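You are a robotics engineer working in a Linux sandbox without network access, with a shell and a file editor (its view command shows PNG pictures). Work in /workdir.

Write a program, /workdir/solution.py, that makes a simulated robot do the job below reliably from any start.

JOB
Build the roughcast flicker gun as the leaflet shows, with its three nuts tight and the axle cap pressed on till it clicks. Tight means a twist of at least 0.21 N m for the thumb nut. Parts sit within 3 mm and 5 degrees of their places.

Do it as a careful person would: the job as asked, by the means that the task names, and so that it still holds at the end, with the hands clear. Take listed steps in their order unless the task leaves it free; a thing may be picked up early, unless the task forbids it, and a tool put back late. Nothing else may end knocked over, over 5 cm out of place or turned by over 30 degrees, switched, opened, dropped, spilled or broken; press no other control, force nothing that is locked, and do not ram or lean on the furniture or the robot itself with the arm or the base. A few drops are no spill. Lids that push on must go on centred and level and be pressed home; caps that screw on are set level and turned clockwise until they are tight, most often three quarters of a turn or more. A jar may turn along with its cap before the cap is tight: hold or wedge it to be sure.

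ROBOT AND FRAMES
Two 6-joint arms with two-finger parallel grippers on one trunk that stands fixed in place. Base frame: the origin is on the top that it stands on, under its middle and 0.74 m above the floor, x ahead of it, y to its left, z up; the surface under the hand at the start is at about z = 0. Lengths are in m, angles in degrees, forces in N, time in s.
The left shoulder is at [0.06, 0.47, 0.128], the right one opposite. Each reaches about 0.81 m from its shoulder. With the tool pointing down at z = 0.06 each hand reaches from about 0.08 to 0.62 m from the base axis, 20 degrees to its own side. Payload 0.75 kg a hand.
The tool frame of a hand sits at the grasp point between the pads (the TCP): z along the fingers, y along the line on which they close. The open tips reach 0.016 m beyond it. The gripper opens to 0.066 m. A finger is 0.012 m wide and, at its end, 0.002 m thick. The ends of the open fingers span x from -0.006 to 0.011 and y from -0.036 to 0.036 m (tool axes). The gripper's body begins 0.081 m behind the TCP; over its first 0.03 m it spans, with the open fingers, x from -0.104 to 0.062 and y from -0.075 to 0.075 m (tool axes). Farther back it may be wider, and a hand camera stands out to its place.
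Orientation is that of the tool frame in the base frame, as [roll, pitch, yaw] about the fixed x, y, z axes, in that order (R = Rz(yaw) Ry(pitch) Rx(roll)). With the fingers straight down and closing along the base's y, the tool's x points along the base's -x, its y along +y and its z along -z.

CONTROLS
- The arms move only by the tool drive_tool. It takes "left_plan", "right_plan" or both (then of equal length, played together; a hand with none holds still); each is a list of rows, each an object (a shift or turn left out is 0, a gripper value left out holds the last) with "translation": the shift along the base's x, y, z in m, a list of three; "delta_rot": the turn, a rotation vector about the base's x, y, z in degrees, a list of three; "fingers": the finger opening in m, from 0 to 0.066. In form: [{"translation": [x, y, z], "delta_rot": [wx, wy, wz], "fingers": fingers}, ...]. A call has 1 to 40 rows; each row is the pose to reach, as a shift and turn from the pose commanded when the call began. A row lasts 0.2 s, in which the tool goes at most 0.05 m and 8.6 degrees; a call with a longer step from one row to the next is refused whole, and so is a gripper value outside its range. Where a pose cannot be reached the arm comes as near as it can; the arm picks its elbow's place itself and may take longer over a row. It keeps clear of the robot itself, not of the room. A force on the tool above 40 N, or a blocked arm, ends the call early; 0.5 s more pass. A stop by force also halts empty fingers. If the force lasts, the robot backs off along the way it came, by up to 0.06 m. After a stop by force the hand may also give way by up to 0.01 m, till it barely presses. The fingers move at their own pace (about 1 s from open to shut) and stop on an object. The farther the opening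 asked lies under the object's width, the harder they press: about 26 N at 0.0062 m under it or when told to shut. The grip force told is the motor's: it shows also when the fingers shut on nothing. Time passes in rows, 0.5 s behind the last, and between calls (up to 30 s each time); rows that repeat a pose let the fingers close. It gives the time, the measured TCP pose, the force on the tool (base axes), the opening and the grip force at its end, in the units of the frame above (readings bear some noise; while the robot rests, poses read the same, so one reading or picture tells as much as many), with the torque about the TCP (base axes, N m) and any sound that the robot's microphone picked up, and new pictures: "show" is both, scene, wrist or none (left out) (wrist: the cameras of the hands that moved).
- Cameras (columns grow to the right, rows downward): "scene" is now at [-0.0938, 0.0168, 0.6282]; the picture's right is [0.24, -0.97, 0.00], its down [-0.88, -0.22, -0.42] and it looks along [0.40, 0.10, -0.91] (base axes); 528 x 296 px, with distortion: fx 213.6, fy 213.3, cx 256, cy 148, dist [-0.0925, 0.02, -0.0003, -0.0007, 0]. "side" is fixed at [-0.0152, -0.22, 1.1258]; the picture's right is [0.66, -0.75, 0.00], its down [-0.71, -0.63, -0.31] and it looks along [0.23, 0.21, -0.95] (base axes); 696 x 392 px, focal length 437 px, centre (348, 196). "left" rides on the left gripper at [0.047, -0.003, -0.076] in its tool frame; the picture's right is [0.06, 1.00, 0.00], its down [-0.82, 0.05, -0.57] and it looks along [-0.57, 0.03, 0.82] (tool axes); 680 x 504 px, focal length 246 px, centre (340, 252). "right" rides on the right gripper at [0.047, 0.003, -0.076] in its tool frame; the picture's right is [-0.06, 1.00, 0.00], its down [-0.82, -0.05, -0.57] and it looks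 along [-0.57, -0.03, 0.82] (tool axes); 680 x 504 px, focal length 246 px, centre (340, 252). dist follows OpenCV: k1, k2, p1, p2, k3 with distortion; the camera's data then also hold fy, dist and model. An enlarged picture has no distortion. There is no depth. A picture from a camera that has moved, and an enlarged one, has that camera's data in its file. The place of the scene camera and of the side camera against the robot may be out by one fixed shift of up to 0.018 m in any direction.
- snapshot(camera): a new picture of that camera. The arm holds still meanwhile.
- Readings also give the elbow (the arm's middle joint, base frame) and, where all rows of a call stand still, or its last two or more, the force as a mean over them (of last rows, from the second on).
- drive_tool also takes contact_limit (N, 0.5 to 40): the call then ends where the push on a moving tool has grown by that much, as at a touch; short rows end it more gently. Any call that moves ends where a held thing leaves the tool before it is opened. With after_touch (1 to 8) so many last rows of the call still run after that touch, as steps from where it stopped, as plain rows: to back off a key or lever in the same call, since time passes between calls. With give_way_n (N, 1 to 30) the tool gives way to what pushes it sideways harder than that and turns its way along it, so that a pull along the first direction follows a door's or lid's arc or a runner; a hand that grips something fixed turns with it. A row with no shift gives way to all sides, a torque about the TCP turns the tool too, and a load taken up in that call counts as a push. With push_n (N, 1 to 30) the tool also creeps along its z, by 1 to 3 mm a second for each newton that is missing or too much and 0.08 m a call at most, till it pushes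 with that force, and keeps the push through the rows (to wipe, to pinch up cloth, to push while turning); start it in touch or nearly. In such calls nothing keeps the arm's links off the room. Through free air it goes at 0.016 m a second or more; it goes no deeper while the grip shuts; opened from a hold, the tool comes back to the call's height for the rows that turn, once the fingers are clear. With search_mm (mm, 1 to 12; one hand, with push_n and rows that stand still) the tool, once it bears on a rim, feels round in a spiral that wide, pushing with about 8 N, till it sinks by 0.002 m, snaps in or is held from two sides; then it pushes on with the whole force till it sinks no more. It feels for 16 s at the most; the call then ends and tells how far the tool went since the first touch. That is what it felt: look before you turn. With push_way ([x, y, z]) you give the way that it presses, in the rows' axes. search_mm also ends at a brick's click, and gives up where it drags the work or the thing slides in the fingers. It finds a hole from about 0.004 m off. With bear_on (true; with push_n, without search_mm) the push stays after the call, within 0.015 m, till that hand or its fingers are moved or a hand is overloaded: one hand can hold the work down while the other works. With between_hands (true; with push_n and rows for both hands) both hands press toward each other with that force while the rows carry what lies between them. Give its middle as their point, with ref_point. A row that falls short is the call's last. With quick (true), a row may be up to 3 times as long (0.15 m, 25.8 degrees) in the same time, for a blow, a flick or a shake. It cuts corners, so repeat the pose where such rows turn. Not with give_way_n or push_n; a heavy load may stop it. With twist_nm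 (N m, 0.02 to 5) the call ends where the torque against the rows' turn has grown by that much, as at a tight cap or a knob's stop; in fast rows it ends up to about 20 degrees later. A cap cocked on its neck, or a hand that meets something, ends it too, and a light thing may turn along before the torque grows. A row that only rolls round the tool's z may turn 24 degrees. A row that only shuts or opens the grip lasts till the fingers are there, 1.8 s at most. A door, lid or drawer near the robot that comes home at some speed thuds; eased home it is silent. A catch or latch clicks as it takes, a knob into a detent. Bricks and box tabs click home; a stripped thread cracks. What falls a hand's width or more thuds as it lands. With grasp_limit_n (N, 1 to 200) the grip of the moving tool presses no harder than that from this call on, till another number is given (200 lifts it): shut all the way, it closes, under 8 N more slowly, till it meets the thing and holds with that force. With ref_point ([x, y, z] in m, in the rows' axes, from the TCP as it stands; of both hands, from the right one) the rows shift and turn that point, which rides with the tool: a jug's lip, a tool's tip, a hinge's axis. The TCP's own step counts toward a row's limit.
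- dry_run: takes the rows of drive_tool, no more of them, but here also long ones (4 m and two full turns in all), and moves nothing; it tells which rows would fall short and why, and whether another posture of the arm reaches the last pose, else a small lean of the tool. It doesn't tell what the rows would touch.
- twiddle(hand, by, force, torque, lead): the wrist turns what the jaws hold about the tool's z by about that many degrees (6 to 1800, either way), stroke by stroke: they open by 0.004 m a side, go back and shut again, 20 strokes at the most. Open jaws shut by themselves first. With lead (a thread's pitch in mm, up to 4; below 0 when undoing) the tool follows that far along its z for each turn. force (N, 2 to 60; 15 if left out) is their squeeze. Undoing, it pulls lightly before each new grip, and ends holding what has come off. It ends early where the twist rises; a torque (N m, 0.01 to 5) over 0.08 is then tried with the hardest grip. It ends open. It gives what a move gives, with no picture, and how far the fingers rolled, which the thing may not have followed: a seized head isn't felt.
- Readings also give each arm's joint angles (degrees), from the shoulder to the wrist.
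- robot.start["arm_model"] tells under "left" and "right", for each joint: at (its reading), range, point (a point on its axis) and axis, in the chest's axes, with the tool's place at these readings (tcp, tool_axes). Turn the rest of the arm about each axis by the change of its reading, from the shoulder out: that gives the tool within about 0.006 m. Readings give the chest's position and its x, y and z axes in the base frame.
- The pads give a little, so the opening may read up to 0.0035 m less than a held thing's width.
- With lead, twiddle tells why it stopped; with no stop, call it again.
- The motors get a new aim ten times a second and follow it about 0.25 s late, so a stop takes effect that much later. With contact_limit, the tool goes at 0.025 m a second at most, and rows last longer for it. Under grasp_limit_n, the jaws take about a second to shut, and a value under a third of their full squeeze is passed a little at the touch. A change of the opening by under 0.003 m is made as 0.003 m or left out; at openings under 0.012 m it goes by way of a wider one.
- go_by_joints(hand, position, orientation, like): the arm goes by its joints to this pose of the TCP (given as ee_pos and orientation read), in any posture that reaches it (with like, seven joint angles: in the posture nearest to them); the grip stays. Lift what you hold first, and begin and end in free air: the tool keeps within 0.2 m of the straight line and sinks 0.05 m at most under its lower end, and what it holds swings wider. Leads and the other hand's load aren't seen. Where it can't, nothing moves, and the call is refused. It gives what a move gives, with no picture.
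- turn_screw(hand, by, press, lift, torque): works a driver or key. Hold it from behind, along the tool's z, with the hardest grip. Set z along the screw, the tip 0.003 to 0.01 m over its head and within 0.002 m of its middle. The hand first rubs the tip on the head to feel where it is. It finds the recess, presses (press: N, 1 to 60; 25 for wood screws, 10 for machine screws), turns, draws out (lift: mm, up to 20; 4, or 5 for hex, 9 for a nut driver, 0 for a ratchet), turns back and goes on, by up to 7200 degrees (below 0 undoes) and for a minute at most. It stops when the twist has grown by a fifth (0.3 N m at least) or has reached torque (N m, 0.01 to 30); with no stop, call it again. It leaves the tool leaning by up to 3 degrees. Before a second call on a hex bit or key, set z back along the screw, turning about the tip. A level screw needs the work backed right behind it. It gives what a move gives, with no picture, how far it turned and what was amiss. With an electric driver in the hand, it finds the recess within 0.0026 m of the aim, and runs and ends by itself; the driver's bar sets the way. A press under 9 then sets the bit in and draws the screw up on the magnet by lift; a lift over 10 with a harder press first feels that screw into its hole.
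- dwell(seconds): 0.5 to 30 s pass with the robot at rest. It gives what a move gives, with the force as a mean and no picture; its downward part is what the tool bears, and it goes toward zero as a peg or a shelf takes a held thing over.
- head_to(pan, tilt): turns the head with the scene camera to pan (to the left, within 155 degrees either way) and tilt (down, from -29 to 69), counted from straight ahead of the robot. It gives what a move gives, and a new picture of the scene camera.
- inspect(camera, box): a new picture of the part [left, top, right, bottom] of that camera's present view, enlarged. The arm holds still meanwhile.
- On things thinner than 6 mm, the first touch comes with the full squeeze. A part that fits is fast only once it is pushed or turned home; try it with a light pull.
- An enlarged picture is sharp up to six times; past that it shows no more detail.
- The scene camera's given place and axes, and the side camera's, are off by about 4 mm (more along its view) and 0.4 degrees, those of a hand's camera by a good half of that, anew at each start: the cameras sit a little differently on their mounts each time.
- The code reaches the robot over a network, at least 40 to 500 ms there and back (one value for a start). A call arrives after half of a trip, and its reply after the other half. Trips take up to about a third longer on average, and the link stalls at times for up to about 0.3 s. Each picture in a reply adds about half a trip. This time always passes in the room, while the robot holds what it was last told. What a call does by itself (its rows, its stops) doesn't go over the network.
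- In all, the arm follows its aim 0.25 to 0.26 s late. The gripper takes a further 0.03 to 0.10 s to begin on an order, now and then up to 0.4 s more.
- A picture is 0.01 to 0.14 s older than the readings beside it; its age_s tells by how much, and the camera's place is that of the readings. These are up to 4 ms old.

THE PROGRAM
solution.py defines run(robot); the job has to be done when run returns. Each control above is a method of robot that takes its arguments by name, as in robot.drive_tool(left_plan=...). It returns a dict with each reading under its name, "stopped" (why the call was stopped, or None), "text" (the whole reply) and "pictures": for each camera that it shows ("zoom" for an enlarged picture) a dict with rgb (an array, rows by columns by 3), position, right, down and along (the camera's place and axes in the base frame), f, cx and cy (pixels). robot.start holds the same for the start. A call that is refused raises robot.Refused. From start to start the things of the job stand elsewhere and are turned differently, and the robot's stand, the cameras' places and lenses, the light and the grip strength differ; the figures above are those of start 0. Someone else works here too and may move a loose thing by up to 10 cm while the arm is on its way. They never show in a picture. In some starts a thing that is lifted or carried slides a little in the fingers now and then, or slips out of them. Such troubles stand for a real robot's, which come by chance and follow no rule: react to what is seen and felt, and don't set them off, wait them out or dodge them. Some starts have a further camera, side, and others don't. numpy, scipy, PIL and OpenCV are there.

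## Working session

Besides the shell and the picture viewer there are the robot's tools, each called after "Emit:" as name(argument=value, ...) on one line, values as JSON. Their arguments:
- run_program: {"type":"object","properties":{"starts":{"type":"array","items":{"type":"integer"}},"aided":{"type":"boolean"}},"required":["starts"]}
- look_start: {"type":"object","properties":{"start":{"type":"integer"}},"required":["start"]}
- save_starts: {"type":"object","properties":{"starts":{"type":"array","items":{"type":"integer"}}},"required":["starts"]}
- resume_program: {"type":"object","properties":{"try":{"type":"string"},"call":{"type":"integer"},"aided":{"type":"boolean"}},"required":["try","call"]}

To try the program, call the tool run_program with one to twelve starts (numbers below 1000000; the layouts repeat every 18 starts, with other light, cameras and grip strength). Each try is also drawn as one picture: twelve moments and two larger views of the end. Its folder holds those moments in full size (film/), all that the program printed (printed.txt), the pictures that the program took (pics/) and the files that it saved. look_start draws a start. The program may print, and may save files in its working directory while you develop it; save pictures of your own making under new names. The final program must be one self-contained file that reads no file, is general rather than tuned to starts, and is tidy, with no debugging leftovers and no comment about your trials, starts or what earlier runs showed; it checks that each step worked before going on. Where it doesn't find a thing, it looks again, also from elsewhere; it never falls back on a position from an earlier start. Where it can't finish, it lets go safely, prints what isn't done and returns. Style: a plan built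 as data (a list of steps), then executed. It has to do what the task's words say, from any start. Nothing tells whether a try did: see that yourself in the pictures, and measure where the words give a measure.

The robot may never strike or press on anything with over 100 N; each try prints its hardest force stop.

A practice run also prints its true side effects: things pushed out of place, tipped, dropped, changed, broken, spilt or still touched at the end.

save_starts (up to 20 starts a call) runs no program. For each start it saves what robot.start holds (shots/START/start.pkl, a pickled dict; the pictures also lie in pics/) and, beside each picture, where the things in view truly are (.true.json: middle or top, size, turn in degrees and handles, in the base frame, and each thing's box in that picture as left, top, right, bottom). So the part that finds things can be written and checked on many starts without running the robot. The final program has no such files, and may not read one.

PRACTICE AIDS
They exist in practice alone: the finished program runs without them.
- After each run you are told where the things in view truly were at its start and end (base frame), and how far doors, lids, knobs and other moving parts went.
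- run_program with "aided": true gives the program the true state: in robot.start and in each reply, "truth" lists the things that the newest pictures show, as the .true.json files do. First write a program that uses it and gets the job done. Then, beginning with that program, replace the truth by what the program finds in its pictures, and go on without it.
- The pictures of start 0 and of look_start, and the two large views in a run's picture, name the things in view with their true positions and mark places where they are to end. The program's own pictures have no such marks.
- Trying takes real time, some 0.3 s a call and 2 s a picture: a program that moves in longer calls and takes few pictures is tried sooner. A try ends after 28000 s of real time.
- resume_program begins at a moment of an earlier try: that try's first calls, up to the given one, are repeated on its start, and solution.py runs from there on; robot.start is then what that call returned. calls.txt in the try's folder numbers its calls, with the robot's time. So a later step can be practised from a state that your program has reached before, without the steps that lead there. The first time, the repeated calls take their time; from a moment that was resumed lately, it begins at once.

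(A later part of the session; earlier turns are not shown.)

```bash
cd /workdir; ls; ls src dev; wc -l src/*.py; head -20 solution.py; ls -la /tmp/final_d.py /tmp/src_058; diff -r /tmp/src_058 src | head -300
```

```text
dev
pics
runs
shots
solution.py
src
start0
dev:
base0.py
build.py
dims.py
drop.py
dry.py
end.py
full.py
lay.py
lg.py
logger.py
look.py
meas.py
mont.py
nuts.py
old_job.txt
ortho.py
pics.py
reg004.pkl
reg5.py
sets.py
show.py
slips.py
steps.py
t.sh
tr.py
truth.py
views2.pkl

src:
a_geometry.py
b_parts.py
c_vision.py
d_arm.py
e_rig.py
f_survey.py
g_space.py
h_grips.py
i_worker.py
j_job.py
   205 src/a_geometry.py
    62 src/b_parts.py
   278 src/c_vision.py
   261 src/d_arm.py
   113 src/e_rig.py
   216 src/f_survey.py
    75 src/g_space.py
   246 src/h_grips.py
   255 src/i_worker.py
   410 src/j_job.py
  2121 total
def run(robot):
    robot.snapshot(camera='scene')
-rw-r--r-- 1 agent agent 103412 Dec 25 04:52 /tmp/final_d.py

/tmp/src_058:
total 128
drwxr-xr-x  2 agent agent  4096 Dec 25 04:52 .
drwxrwxrwt 13 root  root   4096 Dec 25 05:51 ..
-rw-r--r--  1 agent agent  7543 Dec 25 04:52 a_geometry.py
-rw-r--r--  1 agent agent  3961 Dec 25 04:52 b_parts.py
-rw-r--r--  1 agent agent 13577 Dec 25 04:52 c_vision.py
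-rw-r--r--  1 agent agent 13265 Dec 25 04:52 d_arm.py
-rw-r--r--  1 agent agent  5882 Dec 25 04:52 e_rig.py
-rw-r--r--  1 agent agent 11672 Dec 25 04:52 f_survey.py
-rw-r--r--  1 agent agent  3948 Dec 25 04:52 g_space.py
-rw-r--r--  1 agent agent 12710 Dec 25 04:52 h_grips.py
-rw-r--r--  1 agent agent 12855 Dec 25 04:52 i_worker.py
-rw-r--r--  1 agent agent 19318 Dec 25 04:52 j_job.py
diff -r /tmp/src_058/b_parts.py src/b_parts.py
5c5
< PITCH = 1.25
---
> PITCH, KEY_PLAY = 1.25, 4.0
diff -r /tmp/src_058/g_space.py src/g_space.py
4c4
< STAND_RADIUS, GUARD_RADIUS = 82.0, 108.0
---
> STAND_RADIUS, GUARD_RADIUS, GUN_RADIUS = 82.0, 108.0, 115.0
14c14
<     """What an arm has to keep clear of: things, walls and its own stand."""
---
>     """What an arm has to keep clear of: things, walls, its own stand and the air over the gun, if its place is given."""
16,17c16,17
<     def __init__(self, arm, things, walls):
<         self.arm, self.walls = arm, np.array(walls)
---
>     def __init__(self, arm, things, walls, gun=np.inf):
>         self.arm, self.walls, self.gun = arm, np.array(walls), gun
30c30
<         rough = min(stand, wall, PALM.bottom(tool) - 2,
---
>         rough = min(stand, wall, PALM.bottom(tool) - 2, norm(tool[:2, 3] - self.gun) - GUN_RADIUS,
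35c35
<         """Postures that lead to the goal with the margin to spare."""
---
>         """Postures that lead to the goal with the margin to spare, or None."""
75c75
<         raise Trouble('no free way for the %s arm' % side)
---
>         return None
diff -r /tmp/src_058/h_grips.py src/h_grips.py
73a74
>         self.floor = thing.shape.bottom(thing.pose) if bench.on_gun(thing) else 0.0
88c89,92
<         """The hold that a take gives, with the cost of its narrowness, or None if the hand has no room for it."""
---
>         """The hold that a take gives, with the cost of its narrowness, or None if the hand has no room for it.
> 
>         On the gun the hand comes straight down between the rods, and the fingertips may skim what the thing rests on.
>         """
91c95
<         grip = grip @ shift(z=-np.clip(1.3 * (2.5 - FINGERS[0].bottom(take.pose @ grip)), 0, 7))
---
>         grip = grip @ shift(z=-np.clip(1.3 * (self.floor + 2.5 - FINGERS[0].bottom(take.pose @ grip)), 0, 7))
93,94c97,104
<         for reach in (45, 65, 85, 110) if apply(tool, hand)[:, 2].min() > 0.5 - 2 * fallen else ():
<             back = unit((0, 0, 1) - tool[:3, 2]) * reach
---
>         closing = np.concatenate([hand_points(width + spare) for spare in (0, 9, 18)])
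>         if apply(tool, hand)[:, 2].min() < self.floor + 0.5 - 2 * fallen:
>             return None
>         backs = np.outer((45, 65, 85, 110), unit((0, 0, 1) - tool[:3, 2]))
>         if self.floor > 2:
>             hand, closing = (points[apply(tool, points)[:, 2] > self.floor + 7] for points in (hand, closing))
>             backs = np.outer((50, 80, 110, 140, 170), (0, 0, 1))
>         for back in backs:
97d106
<                 closing = np.concatenate([hand_points(width + spare) for spare in (0, 9, 18)])
159,160c168,172
<     def space(self, arm, *ignored):
<         return Space(arm, [t for t in self.things if t not in ignored and t.state != 'held'], self.walls)
---
>     def on_gun(self, thing):
>         return (floor([self.frame], thing.points[::3]) > 0).any()
> 
>     def space(self, arm, *ignored, gun=np.inf):
>         return Space(arm, [t for t in self.things if t not in ignored and t.state != 'held'], self.walls, gun)
diff -r /tmp/src_058/i_worker.py src/i_worker.py
46,47c46,47
<     def travel(self, arm, goal):
<         """Goes round everything to a pose or a posture."""
---
>     def travel(self, arm, goal, skirt=False):
>         """Goes round everything to a pose or a posture. Skirting, it passes beside the gun if it can, not over it."""
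52c52,56
<         arm.play(self.bench.space(arm).route(arm.goal, goal, self.load(arm)), 45, rest=1)
---
>         for gun in (self.bench.frame.pose[:2, 3], np.inf) if skirt else [np.inf]:
>             way = self.bench.space(arm, gun=gun).route(arm.goal, goal, self.load(arm))
>             if way is not None:
>                 return arm.play(way, 45, rest=1)
>         raise Trouble('no free way for the %s arm' % arm.side)
201c205
<         if thing.shape.bottom(hold.pose) > 20:
---
>         if self.bench.on_gun(thing):
206c210
<             if thing.shape.bottom(hold.pose) < 10 and arm.width > 0.5 * hold.width:
---
>             if thing.shape.bottom(hold.pose) < 10 and not self.bench.on_gun(thing) and arm.width > 0.5 * hold.width:
233c237
<         self.travel(arm, self.carry(arm, shift(z=30) @ place))
---
>         self.travel(arm, self.carry(arm, shift(z=30) @ place), skirt=True)
diff -r /tmp/src_058/j_job.py src/j_job.py
53a54,59
>     def outlook(self, step, kind):
>         """The next step that mounts a kind of part, and the bench as it will be by then."""
>         coming = [s for s in PLAN[PLAN.index(step):] if s.action == 'mount']
>         k = [s.kind for s in coming].index(kind)
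>         return coming[k], self.bench.ahead(coming[:k])
> 
56d61
<         turn_of = next(k for k, s in enumerate(PLAN) if s.kind == step.kind and s.action == 'mount')
58c63
<         later = self.bench.ahead([s for s in PLAN[:turn_of] if s.action == 'mount'])
---
>         its_step, later = self.outlook(step, step.kind)
60c65
<             hold = Holds(later, thing).toward(later.seat(PLAN[turn_of]), PLAN[turn_of].top)
---
>             hold = Holds(later, thing).toward(later.seat(its_step), its_step.top)
62c67,74
<                 self.bring(thing, PLAN[turn_of], later, hold.cost if hold else np.inf)
---
>                 self.bring(thing, its_step, later, hold.cost if hold else np.inf)
> 
>     def clear_gun(self, step):
>         """Takes off the gun, from the top down, whatever has fallen on it or hangs on it."""
>         for thing in sorted(filter(self.bench.on_gun, self.bench.all('loose')), key=lambda t: -t.middle[2]):
>             if self.bring(thing, *self.outlook(step, thing.kind), np.inf):
>                 self.look_around()
>                 raise Moved('the %s had to be taken off the gun' % thing.kind)
157a170,177
>     def straighten(self, arm, seat, mouth, yaw):
>         """Gives the seat turned to a yaw. A part on a skewed shaft turns past that yaw by its play, to bring the shaft along."""
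>         skew = wrap(yaw_of(seat) - yaw)
>         if abs(skew) > 2.5:
>             past = upright(*mouth[:2, 3], mouth[2, 3] - 12, yaw - np.sign(skew) * KEY_PLAY)
>             arm.move(self.carry(arm, past), 5, free=False, contact_limit=12)
>         return upright(*seat[:3, 3], yaw)
> 
179c199
<                 seat = upright(*seat[:3, 3], yaw_of(self.bench.frame.pose) + hold.spin)
---
>                 seat = self.straighten(arm, seat, mouths[-1], yaw_of(self.bench.frame.pose) + hold.spin)
185a206
>         self.clear_gun(step)
```

```bash
cd /workdir; cp /tmp/final_d.py solution.py; cat src/j_job.py
```

```text
# ---------------------------------------------------------------- the job

TIGHT, SNUG, ATTEMPTS = 0.32, 0.26, 16
NUT_OPENING, NUT_GATE = 52, GATE * (0.4, 1, 1, 0.4, 1, 1)


class Job(Worker):
    """The actions that the steps of the plan name."""

    def __init__(self, robot):
        super().__init__(robot)
        self.whim = 0.0

    @property
    def clicked(self):
        return 'snap' in self.rig.heard or 'click' in self.rig.heard

    def do(self, step):
        upset = False
        for attempt in range(ATTEMPTS):
            try:
                self.whim = min(attempt, 8)
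                if upset and self.bench.all('fitted'):
                    self.free_hands()
                    self.look_around()
                return getattr(self, step.action)(step)
            except Exception as trouble:
                print('%s: %s' % (step.name, trouble))
                TRACE('TROUBLE', step.name, trouble)
                upset = not isinstance(trouble, Moved)
                if isinstance(trouble, Lost):
                    self.forget_held()
        raise Trouble('it failed %d times' % ATTEMPTS)

    def forget_held(self):
        for arm in list(self.held):
            self.forget(self.held[arm][0], self.part(arm))
            del self.held[arm]

    def get_ready(self, step):
        view = self.rig.prepare()
        self.bench.walls = find_walls(view)
        survey(view, self.bench.things, STANDS)
        if not self.bench.all('fitted'):
            raise Trouble('the frame is not to be seen')

    def find(self, step):
        """Makes sure that a loose part of a kind is known: the head looks again, and then the hands do."""
        if not self.bench.all('loose', step.kind):
            self.look_around()
        if not self.bench.all('loose', step.kind):
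            self.search(step.kind)

    def outlook(self, step, kind):
        """The next step that mounts a kind of part, and the bench as it will be by then."""
        coming = [s for s in PLAN[PLAN.index(step):] if s.action == 'mount']
        k = [s.kind for s in coming].index(kind)
        return coming[k], self.bench.ahead(coming[:k])

    def stage(self, step):
        """Moves a part aside now if the gun would be in the way of taking it when its turn comes."""
        self.find(step)
        its_step, later = self.outlook(step, step.kind)
        for thing in self.bench.all('loose', step.kind):
            hold = Holds(later, thing).toward(later.seat(its_step), its_step.top)
            if not hold or hold.cost > 5:
                self.bring(thing, its_step, later, hold.cost if hold else np.inf)

    def clear_gun(self, step):
        """Takes off the gun, from the top down, whatever has fallen on it or hangs on it."""
        for thing in sorted(filter(self.bench.on_gun, self.bench.all('loose')), key=lambda t: -t.middle[2]):
            if self.bring(thing, *self.outlook(step, thing.kind), np.inf):
                self.look_around()
                raise Moved('the %s had to be taken off the gun' % thing.kind)

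    def bring(self, thing, step, later, limit):
        way = self.bench.detour(thing, step, later, limit, self.whim)
        TRACE('detour', thing.kind, limit, way and (way[0].arm.side, way[0].cost, way[1]))
        if way:
            self.take(way[0])
            self.put_down(way[0].arm, way[1])
        return bool(way)

    def pick(self, step):
        """Takes a part for a step; one that no single hold brings to its seat is first put somewhere handier."""
        def best_hold():
            seat = self.bench.seat(step)
            holds = [Holds(self.bench, t, self.whim).toward(seat, step.top) for t in self.bench.all('loose', step.kind)]
            return min(filter(None, holds), key=lambda hold: hold.cost, default=None)

        self.find(step)
        hold = best_hold()
        for _ in range(3):
            thing, cost = (hold.thing, hold.cost) if hold else (self.bench.all('loose', step.kind)[0], np.inf)
            if cost < 5 + self.whim or not self.bring(thing, step, self.bench, cost):
                break
            hold = best_hold()
        if not hold:
            self.disown(thing)
            self.search(step.kind)
            raise Moved('there is no way to take it')
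        TRACE('==', step.name, hold.arm.side, hold.cost, hold.thing.pose, hold.grip, hold.spin, hold.drop)
        self.take(hold)
        return hold

    def find_guide(self, step, hold, shunned):
        """Looks at the held part, and at the tip that it is to go over from a place where nothing hides that.

        Tells whether both are where they were thought to be; a surprise has to be borne out by another look.
        """
        arm, (thing, place) = hold.arm, self.held[hold.arm]
        if tilt_of(hold.grip @ place) > 15:
            raise Trouble('the %s has turned in the fingers' % thing.kind)
        hover = self.carry(arm, shift(z=step.top + HOVER - step.seat) @ self.bench.seat(step, hold.spin))
        if step.guide is None:
            self.travel(arm, hover)
            return self.inspect_held(arm)
        if step.guide == 'shaft':
            guide = self.bench.all('fitted', 'shaft')[0]
            spot, doubt = (0, 0, SHAFT_TOP - BASE_TOP), (1.5, 1.5, 0.5, 0.3, 0.3, 4)
        elif step.guide == 'frame':
            guide, spot, doubt = self.bench.frame, (*step.at, step.mouths[0]), (2, 2, 0.5, 0.1, 0.1, 1)
        else:
            guide = Thing(step.guide, self.bench.frame.pose @ shift(*step.at))
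            spot, doubt = (0, 0, step.top), (1.5, 1.5, 0.5, 0.01, 0.01, 0.01)
        ring = apply(guide.pose, np.r_[circle(10, 0, n=8), circle(10, -12, n=8)] + spot)
        space, load, options = self.bench.space(arm), self.load(arm), []
        for radius, angle in itertools.product((0, 20, 35, 50, 70, 100), range(0, 360, 30)):
            tool = shift(*polar(radius, angle)) @ hover
            cost = strain(arm, [tool]) + radius / 25 + 5 * sum(norm((tool - other)[:3, 3]) < 30 for other in shunned)
            if cost < np.inf:
                seen = arm.glance(arm.flaws.solve(tool)).clear(ring, arm.jaws(tool) + [(thing.shape, tool @ place)], 25)
                options.append((cost - 12 * seen.mean(), tool))
        tool = next((T for _, T in sorted(options, key=lambda o: o[0]) if space.gap(arm.flaws.solve(T), load) > 10), hover)
        self.travel(arm, tool)
        shunned.append(tool)
        wide = arm.look()
        steady = self.inspect_held(arm, wide)
        found = self.sight(arm, guide, doubt, spot, wide)
        old, new = guide.pose @ shift(*spot), found.pose @ shift(*spot)
        if found.likely and guide.kind == 'shaft':
            self.bench.shift_gun(shift(*old[:3, 3]), shift(*new[:3, 3]))
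            guide.pose = found.pose
        elif found.likely:
            self.bench.shift_gun(old, new)
        return steady and found.likely and norm((new - old)[:2, 3]) < 3.3 and abs(yaw_of(inv(old) @ new)) < 4.5

    def enter(self, arm, mouth, wiggle, free):
        """Lowers the held part through a mouth. Where it meets the rim it wiggles and tries again.

        A free part is sent deeper each time; one that is on its guide already is stirred round instead.
        """
        def at(z, aside=(0, 0), roll=0):
            return arm.flaws.solve(self.carry(arm, shift(*aside, z) @ mouth)) + (0, 0, 0, 0, 0, wiggle * roll)

        for depth in (7, 9.5, 12) if free else (7, 7, 7):
            ways = [[at(1), at(-3), at(1 - depth)], [at(-depth, roll=s) for s in (1, -1, 1, -1, 0)]]
            for radius in () if free else (3, 4, 5):
                ways.append([at(-6, polar(radius, 45 * k), (-1) ** k) for k in range(9)] + [at(-7)])
            arm.play([at(13) - GATE] * free + [at(13), at(9), at(5)], free=free)
            TRACE('above', untwist(inv(mouth) @ self.part(arm)))
            for way in ways:
                arm.play(way, free=False)
                TRACE('peck', untwist(inv(mouth) @ self.part(arm)), arm.force)
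                if (self.part(arm) - mouth)[2, 3] < -3.5 - (not free):
                    return True
            arm.play([at(4), at(14)], free=False)
        return False

    def straighten(self, arm, seat, mouth, yaw):
        """Gives the seat turned to a yaw. A part on a skewed shaft turns past that yaw by its play, to bring the shaft along."""
        skew = wrap(yaw_of(seat) - yaw)
        if abs(skew) > 2.5:
            past = upright(*mouth[:2, 3], mouth[2, 3] - 12, yaw - np.sign(skew) * KEY_PLAY)
            arm.move(self.carry(arm, past), 5, free=False, contact_limit=12)
        return upright(*seat[:3, 3], yaw)

    def lower(self, arm, seat, drop, mouth):
        """Lets the held part down its guide to a height over its seat; tells whether it is safely on."""
        for _ in range(2):
            reply = arm.move(self.carry(arm, shift(z=drop - 1) @ seat), 5, free=False, contact_limit=12)
            TRACE('down', untwist(inv(seat) @ self.part(arm)), arm.force, reply['stopped'])
            miss = (self.part(arm) - seat)[:3, 3]
            if miss[2] < drop + 4 or not reply['stopped']:
                break
        return miss[2] < max(drop + 6, mouth - seat[2, 3] - 12) and norm(miss[:2]) < 4.5

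    def thread(self, step, hold):
        """Brings the held part over its guide and down it. Gives the seat."""
        arm, shunned = hold.arm, []
        for _ in range(5):
            self.locate_gun(arm)
            if not any(self.find_guide(step, hold, shunned) for _ in range(3)):
                continue
            seat = self.bench.seat(step, hold.spin)
            arm.move(self.carry(arm, shift(z=step.top + 12 - step.seat) @ seat), 15)
            mouths = raised(seat, np.subtract(step.mouths, step.seat))
            if all(self.enter(arm, mouth, step.wiggle, k == 0) for k, mouth in enumerate(mouths)):
                seat = self.straighten(arm, seat, mouths[-1], yaw_of(self.bench.frame.pose) + hold.spin)
                if self.lower(arm, seat, hold.drop, step.mouths[-1]):
                    return seat
            arm.move(self.carry(arm, shift(z=step.top + HOVER - step.seat) @ seat), 10, free=False)
        raise Trouble('it does not go on')

    def mount(self, step):
        self.clear_gun(step)
        hold = self.pick(step)
        arm, self.rig.heard = hold.arm, ''
        try:
            seat, placed = self.thread(step, hold), True
        except Lost:
            seat, placed = self.bench.seat(step, hold.spin), False
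        if placed and step.kind == 'cap':
            self.push(arm, self.carry(arm, seat), 33)
        self.release(arm, seat, 'fitted')
        self.rise(arm)
        self.check_seat(step, arm, hold, placed)

    def check_seat(self, step, arm, hold, placed):
        """Sees that a part is on its seat. One that was placed there and cannot be made out must not turn up elsewhere."""
        thing = hold.thing
        seat, hanging = thing.pose, raised(thing.pose, np.arange(12, step.top - step.seat, 10))
        found = self.sight(arm, thing, (1, 1, 2, 0.5, 0.5, GRIPS[step.kind].play), rivals=hanging)
        miss = (found.pose - seat)[:3, 3]
        TRACE('seated', step.name, apart(step.kind, seat, found.pose), found.merit)
        if found.likely and norm(miss) < 6:
            if found.sure and step.kind in ('shaft', 'nut', 'cap'):
                thing.pose = found.pose
        elif found.sure and miss[2] > 6:
            thing.pose, thing.state = found.pose, 'loose'
            raise Trouble('the %s hangs above its seat' % step.kind)
        else:
            self.forget(thing, hold.pose)
            self.look_around()
            if not placed or sum(t.kind == step.kind for t in self.bench.things) == LOOKS[step.kind].count:
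                raise Trouble('the %s is not on its seat' % step.kind)
            self.bench.things.append(thing)

    def push(self, arm, tool, depth):
        """Pushes the cap down from a pose of the tool, harder and harder, till it clicks."""
        for z in range(4, depth, 4):
            last = self.clicked
            reply = arm.play([arm.flaws.solve(shift(z=-z) @ tool)], 3, free=False)
            TRACE('press', z, untwist(inv(tool) @ arm.tool), arm.force, self.rig.heard)
            if last or reply['stopped']:
                break
        arm.move(tool, 8, free=False)

    def over(self, point, height):
        """The arm that stands most upright over a point of the gun, and its tool's pose that far above the point."""
        options = []
        for arm in self.arms:
            heading = np.degrees(np.arctan2(*(point - SHOULDER[arm.side])[1::-1]))
            tool = arm.leant(shift(*point) @ pointing(heading) @ shift(z=-height), height)
            options.append((180 - tilt_of(tool) + strain(arm, [tool]) + abs(arm.tool - tool)[:3, 3].max() / 200, arm, tool))
        return min(options, key=lambda o: o[0])[1:]

    def press(self, step):
        """Presses the cap with the shut fingertips, unless it has clicked already."""
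        if self.clicked:
            return
        cap = self.bench.all('fitted', 'cap')[0]
        arm, tool = self.over(apply(cap.pose, (0, 0, cap.shape.high[2])), 16)
        tool = tool @ shift(x=-3)
        self.park(*(other for other in self.arms if other is not arm))
        self.travel(arm, arm.leant(shift(z=25) @ tool))
        arm.grip(0)
        arm.move(shift(z=4) @ tool, 6, rest=1)
        self.push(arm, tool, 45)
        self.rise(arm)
        if not self.clicked:
            raise Trouble('no click was heard')

    def straddle(self, arm, nut, roll):
        """Sets the open fingers round a nut on its rod, the wrist's axis through it and as upright as the reach allows."""
        arm.play([arm.goal], fingers=NUT_OPENING, rest=1, free=False)
        arm.play([arm.goal - NUT_GATE], free=False)
        arm.regain()
        arm.roll(roll - NUT_GATE[5] - arm.goal[5])
        found = self.sight(arm, nut, (1.5, 1.5, 1.5, 0.2, 0.2, 7))
        if found.likely:
            self.bench.shift_gun(shift(*nut.pose[:3, 3]), shift(*found.pose[:3, 3]))
            nut.pose = upright(*found.pose[:3, 3], yaw_of(found.pose))
        posture = np.r_[arm.flaws.solve(self.nut_grip(arm, nut))[:5], roll]
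        for _ in range(3):
            arm.play([posture - NUT_GATE, posture], rest=1)
            TRACE('regrip', untwist(inv(arm.flaws.tool(posture)) @ arm.tool)[:3], 180 - tilt_of(arm.tool))
            if norm((arm.tool - arm.flaws.tool(posture))[:3, 3]) < 2.5:
                break

    @staticmethod
    def clasp(arm, squeeze):
        arm.grip(0, grasp_limit_n=squeeze)
        if abs(arm.width - GRIPS['nut'].width) > 4.5:
            raise Trouble('the fingers did not close on the nut')

    @staticmethod
    def nut_grip(arm, nut):
        middle = apply(nut.pose, (0, 0, 9))
        heading = np.degrees(np.arctan2(*(middle - SHOULDER[arm.side])[1::-1]))
        tool = arm.leant(shift(*middle) @ pointing(heading) @ shift(z=-9.5), 9.5)
        return tool @ shift(z=(tilt_of(tool) - 180) / 5)

    def screw(self, step):
        """Runs a nut down with whole strokes of the wrist, then tightens it till it is found tight, or twice snug."""
        rod_top = apply(self.bench.frame.pose, (*step.at, ROD_TOP))
        nut = min(self.bench.all('fitted', 'nut'), key=lambda t: norm(t.pose[:3, 3] - rod_top))
        arm, idle, twists, last = self.over(rod_top, 0)[0], [], [0], np.inf
        self.park(*(other for other in self.arms if other is not arm))
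        arm.grip(NUT_OPENING)
        self.travel(arm, arm.leant(shift(z=45) @ self.nut_grip(arm, nut)))
        arm.move(self.nut_grip(arm, nut), 10, free=False)
        try:
            for _ in range(16):
                self.straddle(arm, nut, -165)
                height, usual = nut.pose[2, 3] - step.seat, np.median(idle or [0.1])
                near, stalled, last = height < 1.8 * PITCH, last - height < 0.3 * PITCH, height
                self.clasp(arm, FIRM_GRIP if near else LIGHT_GRIP)
                if self.stroke(arm, nut, near, usual) and not stalled:
                    idle.append(arm.torque)
                elif near:
                    twists.append(self.tighten(arm, nut, usual))
                    if twists[-1] > TIGHT or min(twists[-2:]) > SNUG:
                        print('%s: it bears %.2f N m' % (step.name, twists[-1]))
                        return
        finally:
            arm.grip(NUT_OPENING)
            self.rise(arm)
        raise Trouble('the nut does not get tight')

    @staticmethod
    def stroke(arm, nut, near, idle):
        """Turns the wrist to its end, bit by bit near the nut's seat; tells whether the nut ran freely."""
        for end in range(-110, 166, 55) if near else [165]:
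            start = arm.q[5]
            reply = arm.roll(end - arm.goal[5], 8.5 if near else 23.5, twist_nm=0.16 if near else 0.35)
            nut.pose = nut.pose @ turn('z', start - arm.q[5])
            TRACE('stroke', arm.q[5], arm.torque, arm.width, arm.force, bool(reply['stopped']))
            if abs(arm.width - GRIPS['nut'].width) > 4.5:
                raise Trouble('the nut slid out of the fingers')
            if reply['stopped'] or arm.torque > idle + 0.16:
                return False
        return True

    def tighten(self, arm, nut, idle):
        """Turns by small steps with the hardest grip; gives the twist that the nut bore, beyond the idle one."""
        self.straddle(arm, nut, -35)
        self.clasp(arm, FULL_GRIP)
        twists = []
        for _ in range(14):
            arm.roll(4)
            twists.append(arm.torque - idle)
            TRACE('tighten', '%.2f' % arm.torque)
            if min(twists[-2:]) > TIGHT and len(twists) > 1:
                return min(twists[-2:])
        return sorted(twists)[-3]

    def finish(self, step):
        self.park(*self.arms)

    def let_go(self):
            self.free_hands()
        for arm in list(self.held):
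                arm.move(shift(z=-apply(arm.tool, self.load(arm))[:, 2].min()) @ arm.tool, 5, free=False, contact_limit=8)
                self.release(arm, self.part(arm), 'loose')
                self.rise(arm)


AXLE, ON_SHAFT, ON_ROD = (0, 0), ('shaft', AXLE_TOP, [SHAFT_TOP]), ('rod', ROD_TOP, [ROD_TOP])
PLAN = [
    Step('calibrate and look over the table', 'get_ready'),
    *(Step('find the ' + kind, 'find', kind) for kind in ('shaft', 'bar', 'handle', 'hood')),
    Step('bring the crank within reach', 'stage', 'crank'),
    Step('square shaft', 'mount', 'shaft', AXLE, 4, 'frame', AXLE_TOP, [AXLE_TOP]),
    Step('first wheel', 'mount', 'wheel', AXLE, 7, *ON_SHAFT),
    Step('first spacer', 'mount', 'spacer', AXLE, 25, *ON_SHAFT),
    Step('second wheel', 'mount', 'wheel', AXLE, 37, *ON_SHAFT),
    Step('second spacer', 'mount', 'spacer', AXLE, 55, *ON_SHAFT),
    Step('third wheel', 'mount', 'wheel', AXLE, 67, *ON_SHAFT),
    Step('third spacer', 'mount', 'spacer', AXLE, 85, *ON_SHAFT),
    Step('fourth wheel', 'mount', 'wheel', AXLE, 97, *ON_SHAFT),
    Step('handle', 'mount', 'handle', ROD_A, 4, 'frame', ROD_TOP, [ROD_TOP, THREAD_END]),
    Step('flicker bar', 'mount', 'bar', PIN_D, 4, 'frame', PIN_TOP + 20, [PIN_TOP]),
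    Step('hood', 'mount', 'hood', AXLE, 4, None, AXLE_TOP, [ROD_TOP, THREAD_END], wiggle=1.2),
    Step('upper plate', 'mount', 'plate', AXLE, 117, None, AXLE_TOP, [SHAFT_TOP, ROD_TOP], wiggle=2),
    Step('set on the first nut', 'mount', 'nut', ROD_A, 129, *ON_ROD),
    Step('tighten the first nut', 'screw', 'nut', ROD_A, 121),
    Step('set on the second nut', 'mount', 'nut', ROD_B, 129, *ON_ROD),
    Step('tighten the second nut', 'screw', 'nut', ROD_B, 121),
    Step('set on the third nut', 'mount', 'nut', ROD_C, 129, *ON_ROD),
    Step('tighten the third nut', 'screw', 'nut', ROD_C, 121),
    Step('crank', 'mount', 'crank', AXLE, 143, *ON_SHAFT),
    Step('axle cap', 'mount', 'cap', AXLE, 160, 'axle', AXLE_TOP, [AXLE_TOP]),
    Step('press the cap home', 'press'),
    Step('take the hands away', 'finish'),
]


def run(robot):
    job = Job(robot)
    for k, step in enumerate(PLAN):
        try:
            job.do(step)
        except Exception as trouble:
            job.let_go()
            print('Stopped at "%s": %s. Not done: %s.' % (step.name, trouble, ', '.join(s.name for s in PLAN[k:])))
            return
    print('The flicker gun is built.')
```

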